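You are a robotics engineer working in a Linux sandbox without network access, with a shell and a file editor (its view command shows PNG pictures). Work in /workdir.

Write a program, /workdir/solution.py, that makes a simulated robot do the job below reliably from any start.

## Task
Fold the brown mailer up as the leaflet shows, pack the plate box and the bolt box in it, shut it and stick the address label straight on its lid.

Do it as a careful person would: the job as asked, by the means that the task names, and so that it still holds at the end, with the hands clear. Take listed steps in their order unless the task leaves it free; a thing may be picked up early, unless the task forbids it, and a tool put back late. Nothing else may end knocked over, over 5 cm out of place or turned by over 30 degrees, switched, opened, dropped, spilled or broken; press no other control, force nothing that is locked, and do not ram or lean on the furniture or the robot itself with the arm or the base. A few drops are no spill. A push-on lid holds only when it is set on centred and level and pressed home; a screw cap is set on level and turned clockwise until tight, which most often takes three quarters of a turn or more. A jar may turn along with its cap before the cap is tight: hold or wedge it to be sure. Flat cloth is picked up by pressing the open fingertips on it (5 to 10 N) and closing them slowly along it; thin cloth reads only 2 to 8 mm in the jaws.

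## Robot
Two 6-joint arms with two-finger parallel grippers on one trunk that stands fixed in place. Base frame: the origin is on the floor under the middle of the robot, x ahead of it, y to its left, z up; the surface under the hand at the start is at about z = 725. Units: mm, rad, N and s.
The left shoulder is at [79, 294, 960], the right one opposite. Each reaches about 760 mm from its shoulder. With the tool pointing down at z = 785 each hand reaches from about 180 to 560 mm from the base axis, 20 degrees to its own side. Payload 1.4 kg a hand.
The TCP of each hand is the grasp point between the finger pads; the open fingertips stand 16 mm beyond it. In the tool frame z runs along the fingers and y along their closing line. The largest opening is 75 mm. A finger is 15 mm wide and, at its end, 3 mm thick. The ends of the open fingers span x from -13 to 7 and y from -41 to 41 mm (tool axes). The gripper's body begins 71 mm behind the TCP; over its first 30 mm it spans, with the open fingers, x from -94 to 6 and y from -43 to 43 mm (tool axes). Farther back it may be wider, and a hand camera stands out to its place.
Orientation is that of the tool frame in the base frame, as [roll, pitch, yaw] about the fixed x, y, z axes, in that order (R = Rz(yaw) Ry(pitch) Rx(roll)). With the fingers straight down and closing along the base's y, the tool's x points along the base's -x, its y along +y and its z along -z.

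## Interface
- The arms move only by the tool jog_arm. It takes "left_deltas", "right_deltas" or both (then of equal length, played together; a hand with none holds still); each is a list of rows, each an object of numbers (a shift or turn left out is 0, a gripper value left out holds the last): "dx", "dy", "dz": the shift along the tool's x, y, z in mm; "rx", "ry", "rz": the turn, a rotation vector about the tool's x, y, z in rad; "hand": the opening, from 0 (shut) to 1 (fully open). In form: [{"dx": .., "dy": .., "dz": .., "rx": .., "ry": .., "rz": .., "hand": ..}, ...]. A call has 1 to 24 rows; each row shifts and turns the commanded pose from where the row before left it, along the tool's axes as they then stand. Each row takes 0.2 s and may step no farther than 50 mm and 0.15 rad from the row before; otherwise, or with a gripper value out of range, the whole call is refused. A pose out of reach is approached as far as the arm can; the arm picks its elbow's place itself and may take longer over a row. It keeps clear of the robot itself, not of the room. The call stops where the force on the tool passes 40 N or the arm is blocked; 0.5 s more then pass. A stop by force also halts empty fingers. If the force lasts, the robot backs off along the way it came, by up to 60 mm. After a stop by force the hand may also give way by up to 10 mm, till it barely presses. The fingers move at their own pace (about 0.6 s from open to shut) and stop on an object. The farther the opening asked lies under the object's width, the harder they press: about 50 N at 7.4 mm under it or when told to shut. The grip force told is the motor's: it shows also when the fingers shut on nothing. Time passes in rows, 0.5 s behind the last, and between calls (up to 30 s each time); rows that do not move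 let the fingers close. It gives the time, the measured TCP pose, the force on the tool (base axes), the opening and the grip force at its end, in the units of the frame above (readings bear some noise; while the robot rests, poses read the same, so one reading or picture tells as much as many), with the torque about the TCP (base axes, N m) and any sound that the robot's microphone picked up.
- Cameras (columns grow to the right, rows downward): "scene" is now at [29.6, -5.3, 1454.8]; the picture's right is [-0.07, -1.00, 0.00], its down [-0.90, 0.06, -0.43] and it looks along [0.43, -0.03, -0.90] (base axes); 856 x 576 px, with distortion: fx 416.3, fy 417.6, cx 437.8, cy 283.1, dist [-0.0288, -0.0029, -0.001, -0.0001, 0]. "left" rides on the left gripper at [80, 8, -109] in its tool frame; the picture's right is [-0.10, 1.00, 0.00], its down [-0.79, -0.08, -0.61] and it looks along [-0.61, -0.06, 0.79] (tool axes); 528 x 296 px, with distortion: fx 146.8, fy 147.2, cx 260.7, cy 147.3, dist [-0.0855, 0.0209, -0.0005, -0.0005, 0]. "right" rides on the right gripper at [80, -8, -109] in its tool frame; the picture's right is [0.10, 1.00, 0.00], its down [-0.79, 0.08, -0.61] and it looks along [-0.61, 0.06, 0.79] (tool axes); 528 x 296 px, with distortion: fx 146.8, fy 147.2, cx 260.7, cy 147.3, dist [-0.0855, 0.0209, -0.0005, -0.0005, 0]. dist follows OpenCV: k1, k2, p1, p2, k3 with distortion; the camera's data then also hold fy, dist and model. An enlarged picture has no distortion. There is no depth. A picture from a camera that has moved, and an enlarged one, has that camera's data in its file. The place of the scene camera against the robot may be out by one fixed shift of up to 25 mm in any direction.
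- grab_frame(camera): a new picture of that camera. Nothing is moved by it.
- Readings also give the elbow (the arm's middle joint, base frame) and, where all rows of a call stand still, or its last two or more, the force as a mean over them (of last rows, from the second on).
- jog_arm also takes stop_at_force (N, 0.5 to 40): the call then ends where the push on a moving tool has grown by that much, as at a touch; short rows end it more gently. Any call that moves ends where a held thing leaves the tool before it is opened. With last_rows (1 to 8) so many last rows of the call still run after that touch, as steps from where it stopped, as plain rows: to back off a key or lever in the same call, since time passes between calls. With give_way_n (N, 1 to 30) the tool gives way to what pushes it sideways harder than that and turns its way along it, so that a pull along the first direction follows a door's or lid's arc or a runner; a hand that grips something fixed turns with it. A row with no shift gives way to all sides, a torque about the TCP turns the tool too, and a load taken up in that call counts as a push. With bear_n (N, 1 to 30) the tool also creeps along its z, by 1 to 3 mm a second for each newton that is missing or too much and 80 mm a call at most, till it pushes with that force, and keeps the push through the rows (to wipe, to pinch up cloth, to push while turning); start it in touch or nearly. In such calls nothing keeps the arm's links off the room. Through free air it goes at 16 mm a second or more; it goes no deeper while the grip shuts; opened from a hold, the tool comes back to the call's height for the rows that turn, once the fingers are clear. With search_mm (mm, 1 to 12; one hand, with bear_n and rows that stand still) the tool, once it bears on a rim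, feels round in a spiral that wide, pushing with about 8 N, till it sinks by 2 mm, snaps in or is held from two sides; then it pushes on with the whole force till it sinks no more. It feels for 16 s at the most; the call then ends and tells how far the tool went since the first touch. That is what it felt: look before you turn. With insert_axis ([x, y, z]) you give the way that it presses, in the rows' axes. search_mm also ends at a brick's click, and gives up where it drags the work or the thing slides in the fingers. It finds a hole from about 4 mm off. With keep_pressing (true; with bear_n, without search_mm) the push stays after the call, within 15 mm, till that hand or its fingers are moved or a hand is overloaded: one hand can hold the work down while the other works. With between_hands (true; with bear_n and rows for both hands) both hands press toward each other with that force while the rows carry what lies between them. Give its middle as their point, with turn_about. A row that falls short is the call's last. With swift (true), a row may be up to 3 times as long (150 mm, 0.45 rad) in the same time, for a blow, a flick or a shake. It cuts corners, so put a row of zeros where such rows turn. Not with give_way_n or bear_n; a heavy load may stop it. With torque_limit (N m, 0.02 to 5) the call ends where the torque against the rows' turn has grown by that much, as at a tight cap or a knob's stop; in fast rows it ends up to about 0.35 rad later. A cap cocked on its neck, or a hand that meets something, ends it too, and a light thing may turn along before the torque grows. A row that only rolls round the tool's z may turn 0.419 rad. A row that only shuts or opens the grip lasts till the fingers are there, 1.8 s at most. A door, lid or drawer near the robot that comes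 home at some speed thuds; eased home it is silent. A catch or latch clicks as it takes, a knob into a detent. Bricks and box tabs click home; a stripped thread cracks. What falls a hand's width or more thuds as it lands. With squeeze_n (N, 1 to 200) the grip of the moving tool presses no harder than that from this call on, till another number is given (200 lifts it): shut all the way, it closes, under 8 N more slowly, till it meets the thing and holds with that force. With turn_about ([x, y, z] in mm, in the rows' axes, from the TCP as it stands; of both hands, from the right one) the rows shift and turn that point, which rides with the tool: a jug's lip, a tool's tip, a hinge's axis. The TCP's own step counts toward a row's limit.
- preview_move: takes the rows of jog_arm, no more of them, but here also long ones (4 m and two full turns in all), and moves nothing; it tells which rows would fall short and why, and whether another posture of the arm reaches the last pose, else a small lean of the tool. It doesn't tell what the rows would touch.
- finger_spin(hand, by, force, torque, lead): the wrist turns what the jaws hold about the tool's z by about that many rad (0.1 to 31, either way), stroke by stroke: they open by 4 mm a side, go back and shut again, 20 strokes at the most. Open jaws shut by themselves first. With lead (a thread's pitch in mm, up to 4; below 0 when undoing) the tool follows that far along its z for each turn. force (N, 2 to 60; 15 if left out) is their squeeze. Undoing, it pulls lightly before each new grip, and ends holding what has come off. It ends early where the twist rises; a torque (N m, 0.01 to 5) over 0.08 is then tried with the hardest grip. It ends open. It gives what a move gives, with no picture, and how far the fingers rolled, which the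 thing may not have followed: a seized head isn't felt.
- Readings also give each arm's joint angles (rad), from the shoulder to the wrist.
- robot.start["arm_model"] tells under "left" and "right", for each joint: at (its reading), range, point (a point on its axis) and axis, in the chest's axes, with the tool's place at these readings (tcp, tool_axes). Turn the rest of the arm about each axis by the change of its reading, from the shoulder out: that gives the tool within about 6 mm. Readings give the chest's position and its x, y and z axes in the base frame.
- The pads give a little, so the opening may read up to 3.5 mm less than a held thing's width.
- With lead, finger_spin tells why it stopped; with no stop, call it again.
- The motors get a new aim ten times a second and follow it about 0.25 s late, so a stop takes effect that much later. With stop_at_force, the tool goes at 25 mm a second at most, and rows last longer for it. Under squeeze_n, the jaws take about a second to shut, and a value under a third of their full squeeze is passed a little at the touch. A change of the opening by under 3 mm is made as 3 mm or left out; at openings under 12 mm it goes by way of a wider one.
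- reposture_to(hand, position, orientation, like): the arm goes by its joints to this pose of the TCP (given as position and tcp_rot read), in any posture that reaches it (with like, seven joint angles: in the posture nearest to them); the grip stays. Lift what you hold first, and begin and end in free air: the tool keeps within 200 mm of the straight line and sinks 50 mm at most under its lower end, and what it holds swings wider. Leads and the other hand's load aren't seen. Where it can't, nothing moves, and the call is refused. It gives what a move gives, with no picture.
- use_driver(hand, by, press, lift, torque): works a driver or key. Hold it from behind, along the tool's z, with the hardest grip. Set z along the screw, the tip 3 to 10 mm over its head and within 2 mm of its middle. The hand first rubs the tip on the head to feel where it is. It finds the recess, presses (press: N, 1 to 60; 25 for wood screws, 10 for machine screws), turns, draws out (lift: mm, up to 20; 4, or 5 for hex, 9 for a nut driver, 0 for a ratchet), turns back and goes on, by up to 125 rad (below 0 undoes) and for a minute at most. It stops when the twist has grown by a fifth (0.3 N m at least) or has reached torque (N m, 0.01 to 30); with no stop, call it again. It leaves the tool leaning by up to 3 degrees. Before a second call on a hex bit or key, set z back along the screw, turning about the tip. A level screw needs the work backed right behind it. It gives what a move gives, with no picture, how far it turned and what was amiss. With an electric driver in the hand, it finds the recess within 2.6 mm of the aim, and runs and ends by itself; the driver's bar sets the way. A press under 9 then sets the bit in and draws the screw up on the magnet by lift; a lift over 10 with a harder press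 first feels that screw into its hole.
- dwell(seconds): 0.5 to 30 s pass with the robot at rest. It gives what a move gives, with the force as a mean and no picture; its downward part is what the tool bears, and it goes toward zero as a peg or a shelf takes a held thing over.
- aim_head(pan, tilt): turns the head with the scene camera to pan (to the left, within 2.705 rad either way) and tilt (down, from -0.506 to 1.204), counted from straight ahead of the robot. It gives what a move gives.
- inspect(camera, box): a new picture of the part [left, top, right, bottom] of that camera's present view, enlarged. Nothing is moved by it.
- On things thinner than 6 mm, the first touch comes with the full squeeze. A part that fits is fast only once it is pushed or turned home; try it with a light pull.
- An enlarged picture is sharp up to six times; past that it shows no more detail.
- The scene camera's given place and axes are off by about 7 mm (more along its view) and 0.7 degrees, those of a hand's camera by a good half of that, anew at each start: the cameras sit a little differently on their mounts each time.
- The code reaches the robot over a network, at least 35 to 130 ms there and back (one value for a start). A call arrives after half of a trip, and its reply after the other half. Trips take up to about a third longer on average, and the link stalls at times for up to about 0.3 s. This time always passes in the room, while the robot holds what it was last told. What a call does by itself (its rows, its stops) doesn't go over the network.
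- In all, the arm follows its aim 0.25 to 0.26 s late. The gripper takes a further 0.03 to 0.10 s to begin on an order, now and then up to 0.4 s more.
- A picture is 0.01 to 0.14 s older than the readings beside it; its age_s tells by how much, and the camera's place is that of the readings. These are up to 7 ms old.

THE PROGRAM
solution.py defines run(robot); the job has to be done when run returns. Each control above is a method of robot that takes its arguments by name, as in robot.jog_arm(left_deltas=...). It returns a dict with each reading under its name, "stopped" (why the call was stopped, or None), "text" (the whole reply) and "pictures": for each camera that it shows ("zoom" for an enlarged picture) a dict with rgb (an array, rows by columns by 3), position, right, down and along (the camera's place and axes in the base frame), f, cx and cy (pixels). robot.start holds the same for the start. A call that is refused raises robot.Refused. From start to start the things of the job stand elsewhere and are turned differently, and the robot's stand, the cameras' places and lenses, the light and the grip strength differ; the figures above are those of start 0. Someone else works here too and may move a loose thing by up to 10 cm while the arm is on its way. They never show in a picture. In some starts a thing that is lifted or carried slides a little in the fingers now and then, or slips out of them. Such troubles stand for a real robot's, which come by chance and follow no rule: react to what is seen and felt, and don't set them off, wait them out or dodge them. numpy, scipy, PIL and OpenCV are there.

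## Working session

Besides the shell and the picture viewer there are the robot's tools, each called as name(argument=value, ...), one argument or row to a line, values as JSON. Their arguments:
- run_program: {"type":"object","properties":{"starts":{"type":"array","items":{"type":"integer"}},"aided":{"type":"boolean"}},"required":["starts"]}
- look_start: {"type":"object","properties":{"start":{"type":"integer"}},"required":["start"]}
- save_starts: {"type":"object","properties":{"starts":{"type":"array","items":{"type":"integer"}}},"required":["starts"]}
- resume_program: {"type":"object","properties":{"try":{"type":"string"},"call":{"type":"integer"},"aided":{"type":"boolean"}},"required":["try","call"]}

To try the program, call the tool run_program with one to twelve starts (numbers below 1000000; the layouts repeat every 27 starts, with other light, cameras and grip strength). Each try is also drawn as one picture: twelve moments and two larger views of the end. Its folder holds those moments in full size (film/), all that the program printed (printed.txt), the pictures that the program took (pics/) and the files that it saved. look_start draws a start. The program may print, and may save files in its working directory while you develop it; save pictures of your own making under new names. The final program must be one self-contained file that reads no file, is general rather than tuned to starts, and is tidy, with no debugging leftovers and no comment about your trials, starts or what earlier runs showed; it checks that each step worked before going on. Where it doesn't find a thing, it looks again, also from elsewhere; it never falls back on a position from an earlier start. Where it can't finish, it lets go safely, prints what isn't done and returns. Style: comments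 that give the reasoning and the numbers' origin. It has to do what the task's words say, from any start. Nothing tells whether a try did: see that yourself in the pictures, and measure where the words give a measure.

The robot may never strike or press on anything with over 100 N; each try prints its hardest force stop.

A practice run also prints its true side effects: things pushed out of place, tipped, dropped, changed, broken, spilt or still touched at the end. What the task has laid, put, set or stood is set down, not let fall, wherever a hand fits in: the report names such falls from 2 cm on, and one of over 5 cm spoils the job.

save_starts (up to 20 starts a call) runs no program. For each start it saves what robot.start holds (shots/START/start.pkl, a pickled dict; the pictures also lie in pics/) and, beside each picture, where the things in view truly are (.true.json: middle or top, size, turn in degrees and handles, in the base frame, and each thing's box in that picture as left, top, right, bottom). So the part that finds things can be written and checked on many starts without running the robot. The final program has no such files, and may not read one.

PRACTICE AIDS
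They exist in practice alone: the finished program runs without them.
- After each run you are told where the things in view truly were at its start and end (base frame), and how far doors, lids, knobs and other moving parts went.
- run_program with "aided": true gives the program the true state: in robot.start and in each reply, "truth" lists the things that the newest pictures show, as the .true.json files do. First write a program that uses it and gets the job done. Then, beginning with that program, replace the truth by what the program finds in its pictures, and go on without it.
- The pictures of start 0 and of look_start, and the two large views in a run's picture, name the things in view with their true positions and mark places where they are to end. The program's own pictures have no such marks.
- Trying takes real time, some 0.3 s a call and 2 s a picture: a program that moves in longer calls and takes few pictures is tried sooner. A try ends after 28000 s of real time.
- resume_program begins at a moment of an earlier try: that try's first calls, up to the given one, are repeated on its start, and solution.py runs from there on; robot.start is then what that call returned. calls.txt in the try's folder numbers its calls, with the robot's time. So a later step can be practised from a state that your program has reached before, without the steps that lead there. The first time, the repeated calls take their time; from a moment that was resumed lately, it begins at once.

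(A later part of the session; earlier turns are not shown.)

```bash
cd /workdir && for s in 10 19; do echo "--- $s"; X='approach|sight|route|look share 0.[89]|slid|arrange' W=170 ./L 300 107_start$s | sed -n '/left side wall locked/,/bolt box packed/p' | head -32; done; echo --- 17;  X='approach|sight|route|look share 0.[89]|slid|arrange' W=170 ./L 300 107_start17 | sed -n '/back wall stand/,$p' | head -44
```

```text
--- 10
== 808s left side wall locked
 holder right free 9 apart 24 at [ 59 -50 3.] z [ -0 -0 -10.] x [ -0 -10 0.]
 true/seen | err [-5 7.] 0.5
 true/seen back=83/83 front=83/83 Lbe=90/94 Linner=111/97! Louter=90/90 Ltop=69/82! Lwing=12/14 | err [-4 8.] 0.2
 true/seen Linner=114/97! Ltop=66/82! | err [-5 7.] 0.0
== 893s right back ear folded 
 pusher cost 38 160/39/-118 180/39/-114 180/39/-114 180/39/-114 160/39/-118 160/39/-118 140/39/-122 131/52/-133 131/52/-133 131/52/-133 131/52/-133 131/52/-133 131/52/-14
 true/seen Linner=114/97! Ltop=66/82! Rbe=95/90 | err [-5 7.] 0.1
== 922s right front ear folded
 pusher cost 42 160/39/5 147/52/21 147/52/21 147/52/21 147/52/21 147/52/21 164/52/14 164/52/-16 164/52/-47 164/52/-47 164/52/-47 164/52/-47 180/52/-54 180/52/-54
 true/seen Linner=114/97! Ltop=66/82! Rfe=91/90 | err [-5 7.] 1.0
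== 953s right side wall locked
 true/seen Linner=114/97! Ltop=66/82! | err [-5 7.] 1.0
982s stopped in row 4 (right hand): the held thing left the tool
987s stopped in row 4 (right hand): the held thing left the tool
988s stopped in row 1 (right hand): the held thing left the tool
1002s heard: click, click
 look share 0.69 moved [-5 4.] 0.7
 true/seen back=88/88 front=88/87 Rbe=90/90 Rinner=88/97 Router=90/90 Rtop=92/82! | err [-6 6.] 0.7
== 1016s plate box packed
 grip plate box (0, 180, 0, 0) [25 10 35.]
 hover [-25 29 -0.] -0.2 share 0.87
 BLOCKED the plate box is not packed: the box is not between the fingers
 look share 0.74 moved [11 -5.] 0.9
 true/seen Linner=71/98! Louter=50/103! Ltop=42/83! | err [-5 8.] 0.6
== 1052s plate box packed RETRY
 grip plate box (0, 180, 0, 0) [24 10 35.]
 hover [-23 26 -0.] -0.2 share 0.85
 search 0.59 [399 103 725.] -87
 held [ 24 0 120.] [ 26 8 162.] [-0 2 -1.] share 1.00
 look share 0.75 moved [1 0.] 0.0
 true/seen Linner=71/98! Louter=50/103! Ltop=42/83! | err [-6 6.] 0.6
--- 19
--- 17
== 526s back wall stand
 holder left free 7 apart 35 at [ -1 -25 3.] z [ 0 2 -10.] x [ -0 -10 -2.]
 holder left free 1 apart 223 at [-160 -19 3.] z [ 4 0 -9.] x [9 0 4.]
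 true/seen Rwing=6/7 | err [ 6 -1.] 0.2
 true/seen | err [ 6 -1.] 0.4
== 655s left back ear folded i
 holder right free 10 apart 370 at [118 -10 3.] z [ 0 0 -10.] x [10 0 0.]
 pusher cost 22 0/52/-84 0/52/-84 0/52/-84 0/52/-84 0/52/-84 0/52/-84 16/52/-67 16/52/-67 16/52/-67 33/52/-51 33/52/-51 49/52/-35 49/52/-35 49/52/-35
 true/seen back=67/69 Lbe=91/90 | err [ 6 -1.] 0.5
== 691s left front ear folded 
 pusher cost 89 0/26/-22 20/39/-27 20/39/-27 28/26/-15 28/26/-15 0/26/-22 0/26/-22 0/26/-22 0/26/-22 0/26/-22 0/26/-22 0/26/-22 0/26/-22 -28/26/-28
 true/seen front=71/72 Lfe=90/90 | err [ 6 -1.] 0.3
== 721s back wall has sunk
 pusher cost 29 0/65/-41 -14/65/-55 -14/65/-55 -14/65/-55
 true/seen back=78/81 | err [ 5 -1.] -0.2
== 738s front wall has sunk
 pusher cost 5 0/13/139 51/13/132 51/13/132 51/13/132
 true/seen front=79/79 | err [ 6 -1.] 0.6
== 760s left wing is in the wa
 pusher cost 0 28/26/145 28/26/145 28/26/145 28/26/145 28/26/145
 true/seen back=71/75 | err [ 6 -1.] 0.6
== 792s left side wall locked
 holder right free 18 apart 24 at [88 0 3.] z [ -2 0 -10.] x [10 -0 -2.]
 true/seen | err [ 6 -1.] 0.5
828s stopped in row 3 (right hand): the force on the tool passed its limit at 40 N (the readings are from after the stop)
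 BLOCKED the left side wall is not locked: stopped in row 3 (right hand): the force on the tool passed its limit at 40 N (the readings are from after the stop)
 true/seen Lbe=87/90 Linner=63/57 Louter=51/51 Lwing=15/17 | err [ 6 -0.] -0.4
== 840s left side wall locked RETRY
 holder right free 18 apart 24 at [88 0 3.] z [ -2 0 -10.] x [10 -0 -2.]
 true/seen | err [ 6 -1.] -0.3
911s stopped in row 4 (left hand): the held thing left the tool
 true/seen back=61/63 front=92/92 Lbe=91/90 Linner=88/97 Louter=19/90! Ltop=2/82! | err [ 7 -0.] 0.4
 true/seen Lbe=96/90 Louter=19/90! Ltop=2/82! | err [ 6 -0.] -0.3
== 926s right back ear folded 
 pusher cost 536 166/65/-90 180/78/-83 180/65/-76 180/65/-76 166/65/-90 152/65/-104 147/52/-103 140/39/-106 120/39/-107 120/39/-107 120/39/-107 120/39/-107 120/39/-107 12
 true/seen Louter=19/90! Ltop=2/82! Rbe=95/95 | err [ 7 -0.] 0.4
== 956s right front ear folded
 pusher cost 26 138/26/-159 140/39/-154 140/39/-154 138/26/-159 138/26/-159 138/26/-159 138/26/-159 138/26/-159 138/26/-159 166/26/-151 -166/26/-144 -166/26/-144 -166/26/
 true/seen Louter=19/90! Ltop=2/82! Rfe=90/90 | err [ 7 -0.] 0.4
== 985s back wall has sunk
 pusher cost 118 166/65/-153 180/78/-120 180/65/-117 180/65/-117 180/65/-117
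 true/seen Lbe=91/90 Louter=19/90! Ltop=2/82! lid=1/-9! | err [ 7 -1.] -0.2
== 1005s back wall has sunk RETRY
 pusher cost 18 180/65/-117 180/65/-117 180/65/-117 180/65/-117
```

```bash
cd /workdir && echo --- 19; X='approach|route|look share 0.[89]|slid|arrange|pusher' W=150 ./L 300 107_start19 | sed -n '/left side/,/bolt box packed/p' | sed -n '/left back ear/,$p' | head -50; echo --- 5; X='route|slid|arrange|pusher' W=150 ./L 300 107_start5 | sed -n '/== 1030s/,/bolt box packed/p'; echo --- 3;  X='route|pusher|sight' W=150 ./L 400 107_start3 | head -50
```

```text
--- 19
--- 5
== 1030s plate box packed
 grip plate box (-10, 180, 0, 180) [26 8 34.]
 hover [-8 6 -0.] -0.2 share 1.00
 approach 0.20
 search 0.72 [431 169 725.] -88
 approach 0.72
 BLOCKED the plate box is not packed: the mailer has been moved
 look share 0.80 moved [ 2 -1.] -0.0
 true/seen Lbe=90/99! | err [-1 -8.] -0.7
== 1086s plate box packed RETRY
 grip plate box (-10, 180, 0, 180) [26 8 33.]
 hover [-5 2 -0.] -0.3 share 1.00
1106s stopped in row 1 (left hand): the held thing left the tool
 approach 0.80
 BLOCKED the plate box is not packed: the box is not between the fingers
 look share 0.81 moved [ 0 -0.] 0.0
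 true/seen | err [-1 -8.] -0.7
 sight plate box [363 424 735.] -28.2 share 1.00 local [-260 -57 10.] 59.5
== 1121s plate box packed RETRY
 grip plate box (-10, 180, 0, 180) [26 8 33.]
 hover [-12 7 -0.] -0.2 share 1.00
 approach 0.82
 held [ 58 0 104.] [64 2 98.] [-0 2 0.] share 1.00
 look share 0.79 moved [-0 1.] -0.0
 true/seen | err [-2 -8.] -0.7
 sight plate box [463 177 738.] -88.8 share 1.00 local [-9 32 13.] -1.1
== 1164s bolt box packed
--- 3
 search 0.48 [313 -25 725.] 140
 search 0.68 [312 -24 725.] 140
 search 0.69 [311 -23 725.] 140
 calibrated misses [25 23 13 35 14 25 18 29 10 28 11 57 47 9 24 12 22 0.] scene 0.75 [ 1 9 -19.] [ 5 -2 7 -29 16 2 -46 -12 17 -5 -28 -1 1 1 1 -4 3 0 2
 look share 0.74 moved [-0 0.] 0.0
 true/seen | err [ 2 -1.] -0.3
== 127s left side come off the
 arrange from [319 -16.] 141 worth [-320 -320 -320 -320.] to [355 0.] -98 worth 22
 slide 12 of 15 worth 49 22 [ -84 -102.] [ 0 -3 -10.] 14 [-75 221.] [ 0 3 -10.]
 approach 0.72
 slid miss [-6 -2 0.] bias [-12 -4 0.] miss [-2 18 0.] bias [ 2 25 0.]
 look share 0.07 moved [27 -7.] -1.4
 true/seen | err [-46 -35.] 32.6
 search 0.85 [328 29 725.] 202
 look share 0.83 moved [0 2.] -0.1
 true/seen | err [ 1 -1.] -0.4
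 arrange from [328 28.] 202 worth [ 4 -161 4 -320.] to [355 0.] -98 worth 22
 slide 9 of 9 worth 50 25 [-86 -40.] [ 0 0 -10.] 20 [ 75 221.] [ 3 0 -10.]
 approach 0.81
213s right hand out of reach, approached as far as the arm can: row 6 (row 6: the arm can't take that pose from this posture; short by 6.0 mm and 0.0 
 BLOCKED arrange: a pose is out of reach
 look share 0.05 moved [-10 -1.] -0.5
 true/seen | err [ 0 -1.] -46.0
 search 0.88 [340 33 725.] 247
 look share 0.90 moved [ 1 -1.] -0.0
 true/seen | err [ 2 -1.] -0.1
 arranged [339 32.] 247 worth [ 10 -283 10 -301.]
 holder right free 172 apart 21 at [55 17 3.] z [ -0 -0 -10.] x [-5 -9 0.]
 approach 0.08
 search 0.86 [342 62 725.] 245
 BLOCKED the left side does not come off the table: the mailer has been moved
 look share 0.87 moved [-1 -1.] -0.0
 true/seen | err [ 1 -1.] -0.6
== 240s left side come off the RETRY
 arranged [341 64.] 245 worth [ 16 -255 16 -281.]
 holder right free 182 apart 23 at [55 17 3.] z [ -0 -0 -10.] x [-5 -9 0.]
 approach 0.03
 search 0.86 [338 86 725.] 246
 BLOCKED the left side does not come off the table: the mailer has been moved
 look share 0.88 moved [-1 -1.] 0.0
 true/seen | err [ 2 -1.] -0.2
== 257s left side come off the RETRY
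 arrange from [338 87.] 246 worth [ 5 -240 5 -270.] to [340 40.] -106 worth 23
 slide 4 of 4 worth 50 25 [-86 -40.] [ 0 0 -10.] 22 [ 75 221.] [ 3 0 -10.]
 approach 0.87
 slid miss [-26 -11 0.] bias [-25 -24 0.] miss [-17 -22 0.] bias [-25 -25 0.]
 look share 0.91 moved [-34 1.] -1.4
 true/seen | err [ 2 -2.] -0.4
 arrange from [351 72.] 253 worth [ 7 -276 -23 -297.] to [340 40.] -106 worth 23
 slide 4 of 4 worth 50 25 [-86 -40.] [ 0 0 -10.] 22 [ 75 221.] [ 3 0 -10.]
```

```bash
cd /workdir && ls runs/107_start3 | head -40 | tr '\n' ' '; ls runs/107_start3/film runs/107_start3/pics | head -30 | tr '\n' ' '; grep -n -B12 '== 1030s' runs/107_start5/log.txt | cut -c1-150; grep -n -A14 '== 1030s' runs/107_start5/log.txt | grep travel; grep -n -B8 -A1 'approach 0.0[38]' runs/107_start3/log.txt | cut -c1-140; grep -c . runs/107_start19/log.txt; grep '==' runs/107_start19/log.txt | head -30 | tr '\n' ' '
```

```text
calls.txt film film.png front_wall_come_off_th.pkl front_wall_stand.pkl left_side_come_off_the.pkl lid_come_off_the_table.pkl log.txt look01.pkl look02.pkl look03.pkl look04.pkl look05.pkl look06.pkl look07.pkl look08.pkl look09.pkl look10.pkl look11.pkl look12.pkl look13.pkl look14.pkl look15.pkl look16.pkl look17.pkl look18.pkl look19.pkl look20.pkl look21.pkl look22.pkl look23.pkl look24.pkl look25.pkl marks.txt pics printed.txt right_side_come_off_th.pkl solution.py strip0.jpg runs/107_start3/film: 00_0s.png 01_54s.png 02_146s.png 03_249s.png 04_360s.png 05_493s.png 06_612s.png 07_775s.png 08_827s.png 09_906s.png 10_970s.png 11_1029s.png  runs/107_start3/pics: 000_left.json 000_left.png 000_right.json 000_right.png 000_scene.json 000_scene.png 005_scene.json 005_scene.png 007_scene.json 007_scene.png 008_scene.json 008_scene.png 009_scene.json 009_scene.png 010_zoom.json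 230-      true/seen Lbe=90/102! Rfe=93/82! | err [-1. -8.] -1.4
231-== 959s right side wall locked
232-   travel right attempt 0 lack 0 need 20
233-   look share 0.87 moved [-0.  0.] -0.1
234-      true/seen Lbe=90/102! | err [-1. -7.] -1.5
235-987s stopped in row 4 (right hand): the held thing left the tool; the commanded pose is now the measured one
236-992s stopped in row 4 (right hand): the held thing left the tool; the commanded pose is now the measured one
237-994s stopped in row 3 (right hand): the held thing left the tool; the commanded pose is now the measured one
238-1012s heard: click, click stopped in row 4 (right hand): the held thing left the tool; the commanded pose is now the measured one
239-   travel left attempt 0 lack 0 need 20
240-   look share 0.84 moved [-7.  6.] -0.1
241-      true/seen Lbe=90/99! Rfe=90/83 Rinner=88/97! Router=90/92 Rtop=93/82! | err [-1. -8.] -1.6
242:== 1030s plate box packed
244-   travel right attempt 6 lack 0 need 20
246-   travel left attempt 0 lack 0 need 20
248-   travel left attempt 4 lack 0 need 20
251-   travel left attempt 5 lack 0 need 20
254-   travel left attempt 0 lack 0 need 20
59-   look share 0.05 moved [-10.  -1.] -0.5
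60-      true/seen | err [ 0. -1.] -46.0
61-   search 0.88 [340.  33. 725.] 247
62-   look share 0.90 moved [ 1. -1.] -0.0
63-      true/seen | err [ 2. -1.] -0.1
64-   arranged [339.  32.] 247 worth [  10. -283.   10. -301.]
65-   holder right free 172 apart 21 at [55. 17.  3.] z [ -0.  -0. -10.] x [-5. -9.  0.]
66-   travel right attempt 0 lack 0 need 20
67:   approach 0.08
68-   search 0.86 [342.  62. 725.] 245
--
70-   travel right attempt 0 lack 0 need 20
71-   look share 0.87 moved [-1. -1.] -0.0
72-      true/seen | err [ 1. -1.] -0.6
73-== 240s left side come off the RETRY
74-   sight bolt box [546. 197. 734.] 15.0 share 0.98 local [-206.  130.    9.] -50.4
75-   arranged [341.  64.] 245 worth [  16. -255.   16. -281.]
76-   holder right free 182 apart 23 at [55. 17.  3.] z [ -0.  -0. -10.] x [-5. -9.  0.]
77-   travel right attempt 0 lack 0 need 20
78:   approach 0.03
79-   search 0.86 [338.  86. 725.] 246
672
== 119s left side come off the == 176s right side come off th == 228s front wall come off th == 321s front wall stand == 411s lid come off the table == 542s back wall stand == 663s left back ear folded i == 706s left front ear folded  == 736s back wall has sunk == 762s left side wall locked == 848s right back ear folded  == 876s right front ear folded == 904s right side wall locked == 969s plate box packed == 1056s plate box packed RETRY == 1105s bolt box packed == 1179s left wing folded in == 1235s right wing folded in == 1314s tuck folded == 1351s lid shut == 1390s lid stay shut == 1404s label on the lid == 1404s label on the lid RETRY == 1404s label on the lid RETRY == 1404s label on the lid RETRY == 1404s label on the lid RETRY 
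```

```bash
cd /workdir && ls runs/107_start3/pics | grep scene.png | tr '\n' ' '; sed -n '/== 762s/,/== 1105s/p' runs/107_start19/log.txt | grep -vE 'travel|pusher|slid|route' | sed 's/; the commanded.*//' | cut -c1-150 | head -50; sed -n 1,6p runs/107_start3/calls.txt | cut -c1-200; grep -E ' 2[2-5][0-9]\.' runs/107_start3/calls.txt | cut -c1-80 | head -30
```

```text
000_scene.png 005_scene.png 007_scene.png 008_scene.png 009_scene.png 089_scene.png 092_scene.png 093_scene.png 097_scene.png 104_scene.png 129_scene.png 133_scene.png 153_scene.png 156_scene.png 160_scene.png 164_scene.png 168_scene.png 174_scene.png 192_scene.png 210_scene.png 229_scene.png 245_scene.png 267_scene.png 273_scene.png 291_scene.png 313_scene.png 319_scene.png 335_scene.png 357_scene.png 362_scene.png 384_scene.png 390_scene.png 406_scene.png 425_scene.png 431_scene.png 448_scene.png 451_scene.png 462_scene.png 467_scene.png 489_scene.png 494_scene.png 516_scene.png 521_scene.png 542_scene.png == 762s left side wall locked
   holder right free 3 apart 46 at [88.  9.  3.] z [-4.  0. -9.] x [-9.  0.  4.]
   approach 0.78
   look share 0.77 moved [-0. -0.] -0.0
      true/seen front=72/102! | err [-12.   1.] 0.6
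   look share 0.87 moved [9. 3.] -1.0
      true/seen back=82/83 front=82/82 Lbe=90/101! Linner=121/97! Louter=90/90 Ltop=58/82! Lwing=5/5 | err [-10.   0.] -0.4
   arrange from [394. -99.] -93 worth [12.] to [430. -80.] -106 worth 26
   look share 0.83 moved [ 8. -4.] 0.5
      true/seen Lbe=90/101! Linner=120/97! Ltop=60/82! | err [-11.   2.] 0.5
   arranged [424. -87.] -106 worth [24.]
== 848s right back ear folded 
   look share 0.84 moved [-0.  0.] -0.0
      true/seen Lbe=90/101! Linner=119/98! Ltop=60/83! Rbe=95/89 | err [-11.   2.] 0.4
== 876s right front ear folded
   look share 0.85 moved [0. 1.] 0.6
      true/seen Lbe=90/101! Linner=119/98! Ltop=61/83! Rfe=94/94 | err [-10.   2.] 0.0
== 904s right side wall locked
   look share 0.86 moved [ 0. -0.] 0.0
      true/seen Lbe=90/101! Linner=119/98! Ltop=61/83! | err [-10.   2.] 0.0
930s stopped in row 4 (right hand): the held thing left the tool
936s stopped in row 3 (right hand): the held thing left the tool
953s heard: click, click
   look share 0.79 moved [-2. -0.] 1.6
      true/seen back=88/88 front=88/87 Lbe=89/101! Rbe=90/90 Rfe=90/94 Rinner=90/97 Router=90/90 Rtop=91/82 | err [-10.   1.] 0.6
== 969s plate box packed
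   arranged [426. -86.] -103 worth [ -79.   25.  -21.   24.   11. -149.]
   grip plate box (10, 0, 20, 180) [-32.   9.  39.]
   shove plate box [-85. -31.   0.] room 35
   sight plate box [522. 217. 735.] 79.8 share 1.00 local [-317.   24.   10.] 3.2
   grip plate box (0, 180, 0, 0) [25. 10. 35.]
   hover [13. 31. -0.] -0.5 share 0.99
   approach 0.22
   search 0.39 [ 416. -100.  725.] -101
   approach 0.40
   search 0.35 [ 412. -112.  725.] -101
   BLOCKED the plate box is not packed: the mailer has been moved
   look share 0.78 moved [-8. -1.] 0.2
      true/seen Ltop=34/82! | err [-10.   1.] 0.3
   sight plate box [518. 224. 735.] 79.9 share 1.00 local [-330.   41.   10.] 0.5
== 1056s plate box packed RETRY
   arranged [417. -93.] -101 worth [-105.   26.  -45.   25.   -9. -210.]
   grip plate box (0, 180, 0, 0) [25. 10. 35.]
   hover [15. 33. -0.] -0.6 share 1.00
   approach 0.81
   held [  5.  -0. 150.] [ 11.  -1. 131.] [-0.  3.  0.] share 0.95
   look share 0.75 moved [-0.  1.] 0.2
      true/seen Ltop=34/82! Rinner=89/99! | err [-11.   2.] 0.5
   sight plate box [453. -88. 738.] 80.0 share 1.00 local [-11.  33.  13.] 0.5
== 1105s bolt box packed
1 3.0 s jog_arm
2 5.8 s jog_arm
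3 7.1 s aim_head
4 7.2 s grab_frame
5 9.1 s aim_head
6 9.2 s grab_frame
125 221.4 s jog_arm
126 225.4 s jog_arm
127 225.5 s inspect
128 225.8 s grab_frame
129 226.4 s inspect
130 231.3 s jog_arm
131 231.4 s grab_frame
132 235.2 s jog_arm
133 239.9 s jog_arm
134 240.0 s inspect
135 240.5 s grab_frame
136 241.6 s inspect
137 242.5 s inspect
138 248.7 s jog_arm
139 248.8 s grab_frame
140 252.6 s jog_arm
141 257.4 s jog_arm
142 257.6 s inspect
143 258.0 s grab_frame
144 258.9 s inspect
145 259.7 s inspect
```

```bash
cd /workdir && python3 - <<'E'
import cv2,numpy as np
ims=[cv2.imread(f'runs/107_start3/pics/{n}_scene.png') for n in ('153','156','160','164')]
ims=[cv2.resize((255*(i[60:560,120:760]/255.)**.7).astype('uint8'),None,fx=.85,fy=.85) for i in ims]
cv2.imwrite('tmp/a.jpg',np.vstack([np.hstack(ims[:2]),np.hstack(ims[2:])]))
E
```

```text
(no output)
```

View /workdir/tmp/a.jpg

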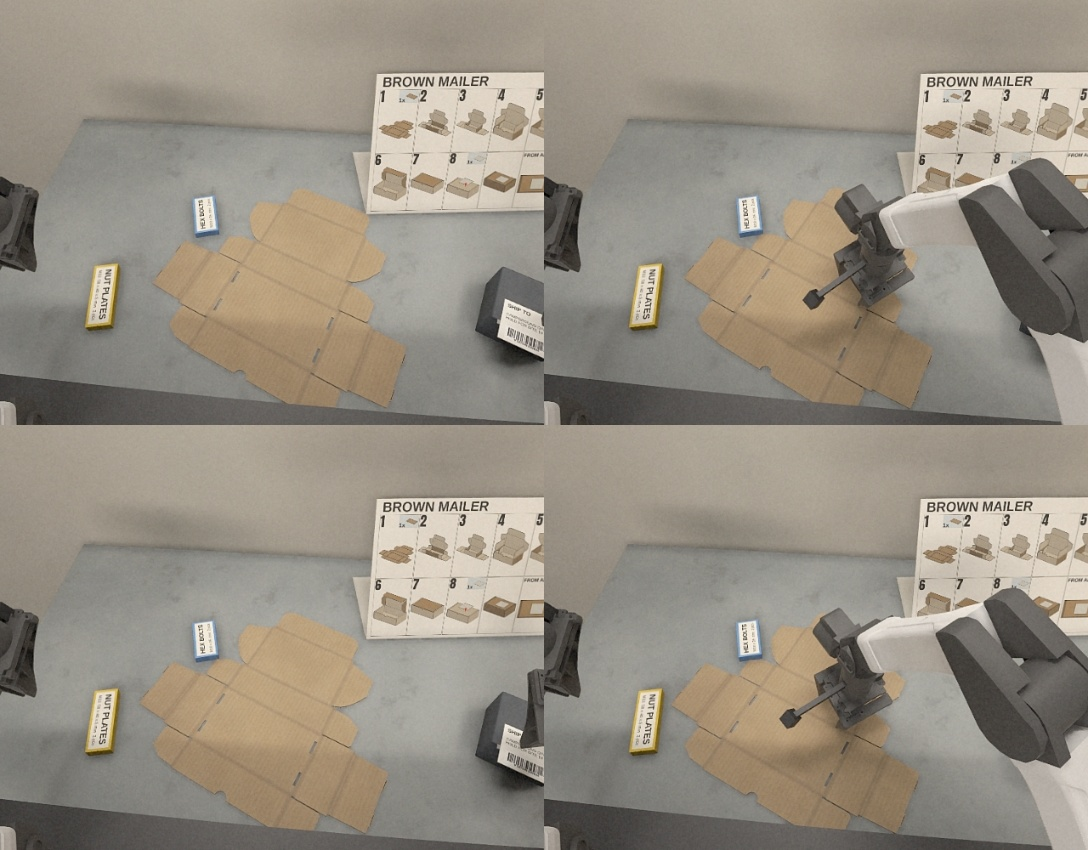

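```bash
cd /workdir && ls && wc -l src/*.py
```

```text
L
S
__pycache__
build.sh
core.py
dev.py
devlayer.py
dry.py
dryall.sh
drysum.py
exp.py
last.sh
maps.py
old
pics
runs
shots
solution.py
src
start0
sub.py
t1.py
t10.py
t11.py
t12.py
t13.py
t14.py
t15.py
t16.py
t17.py
t18.py
t19.py
t2.py
t20.py
t21.py
t3.py
t4.py
t5.py
t6.py
t7.py
t8.py
t9.py
tmp
vis.py
whole.py
   278 src/a_base.py
   102 src/b_mailer.py
   141 src/c_rig.py
   317 src/d_see.py
   133 src/e_things.py
    52 src/f_label.py
   212 src/g_moves.py
   220 src/m_job.py
   239 src/n_place.py
   216 src/o_fold.py
   193 src/p_pack.py
    66 src/q_shut.py
    95 src/r_label.py
   139 src/s_steps.py
  2403 total
```

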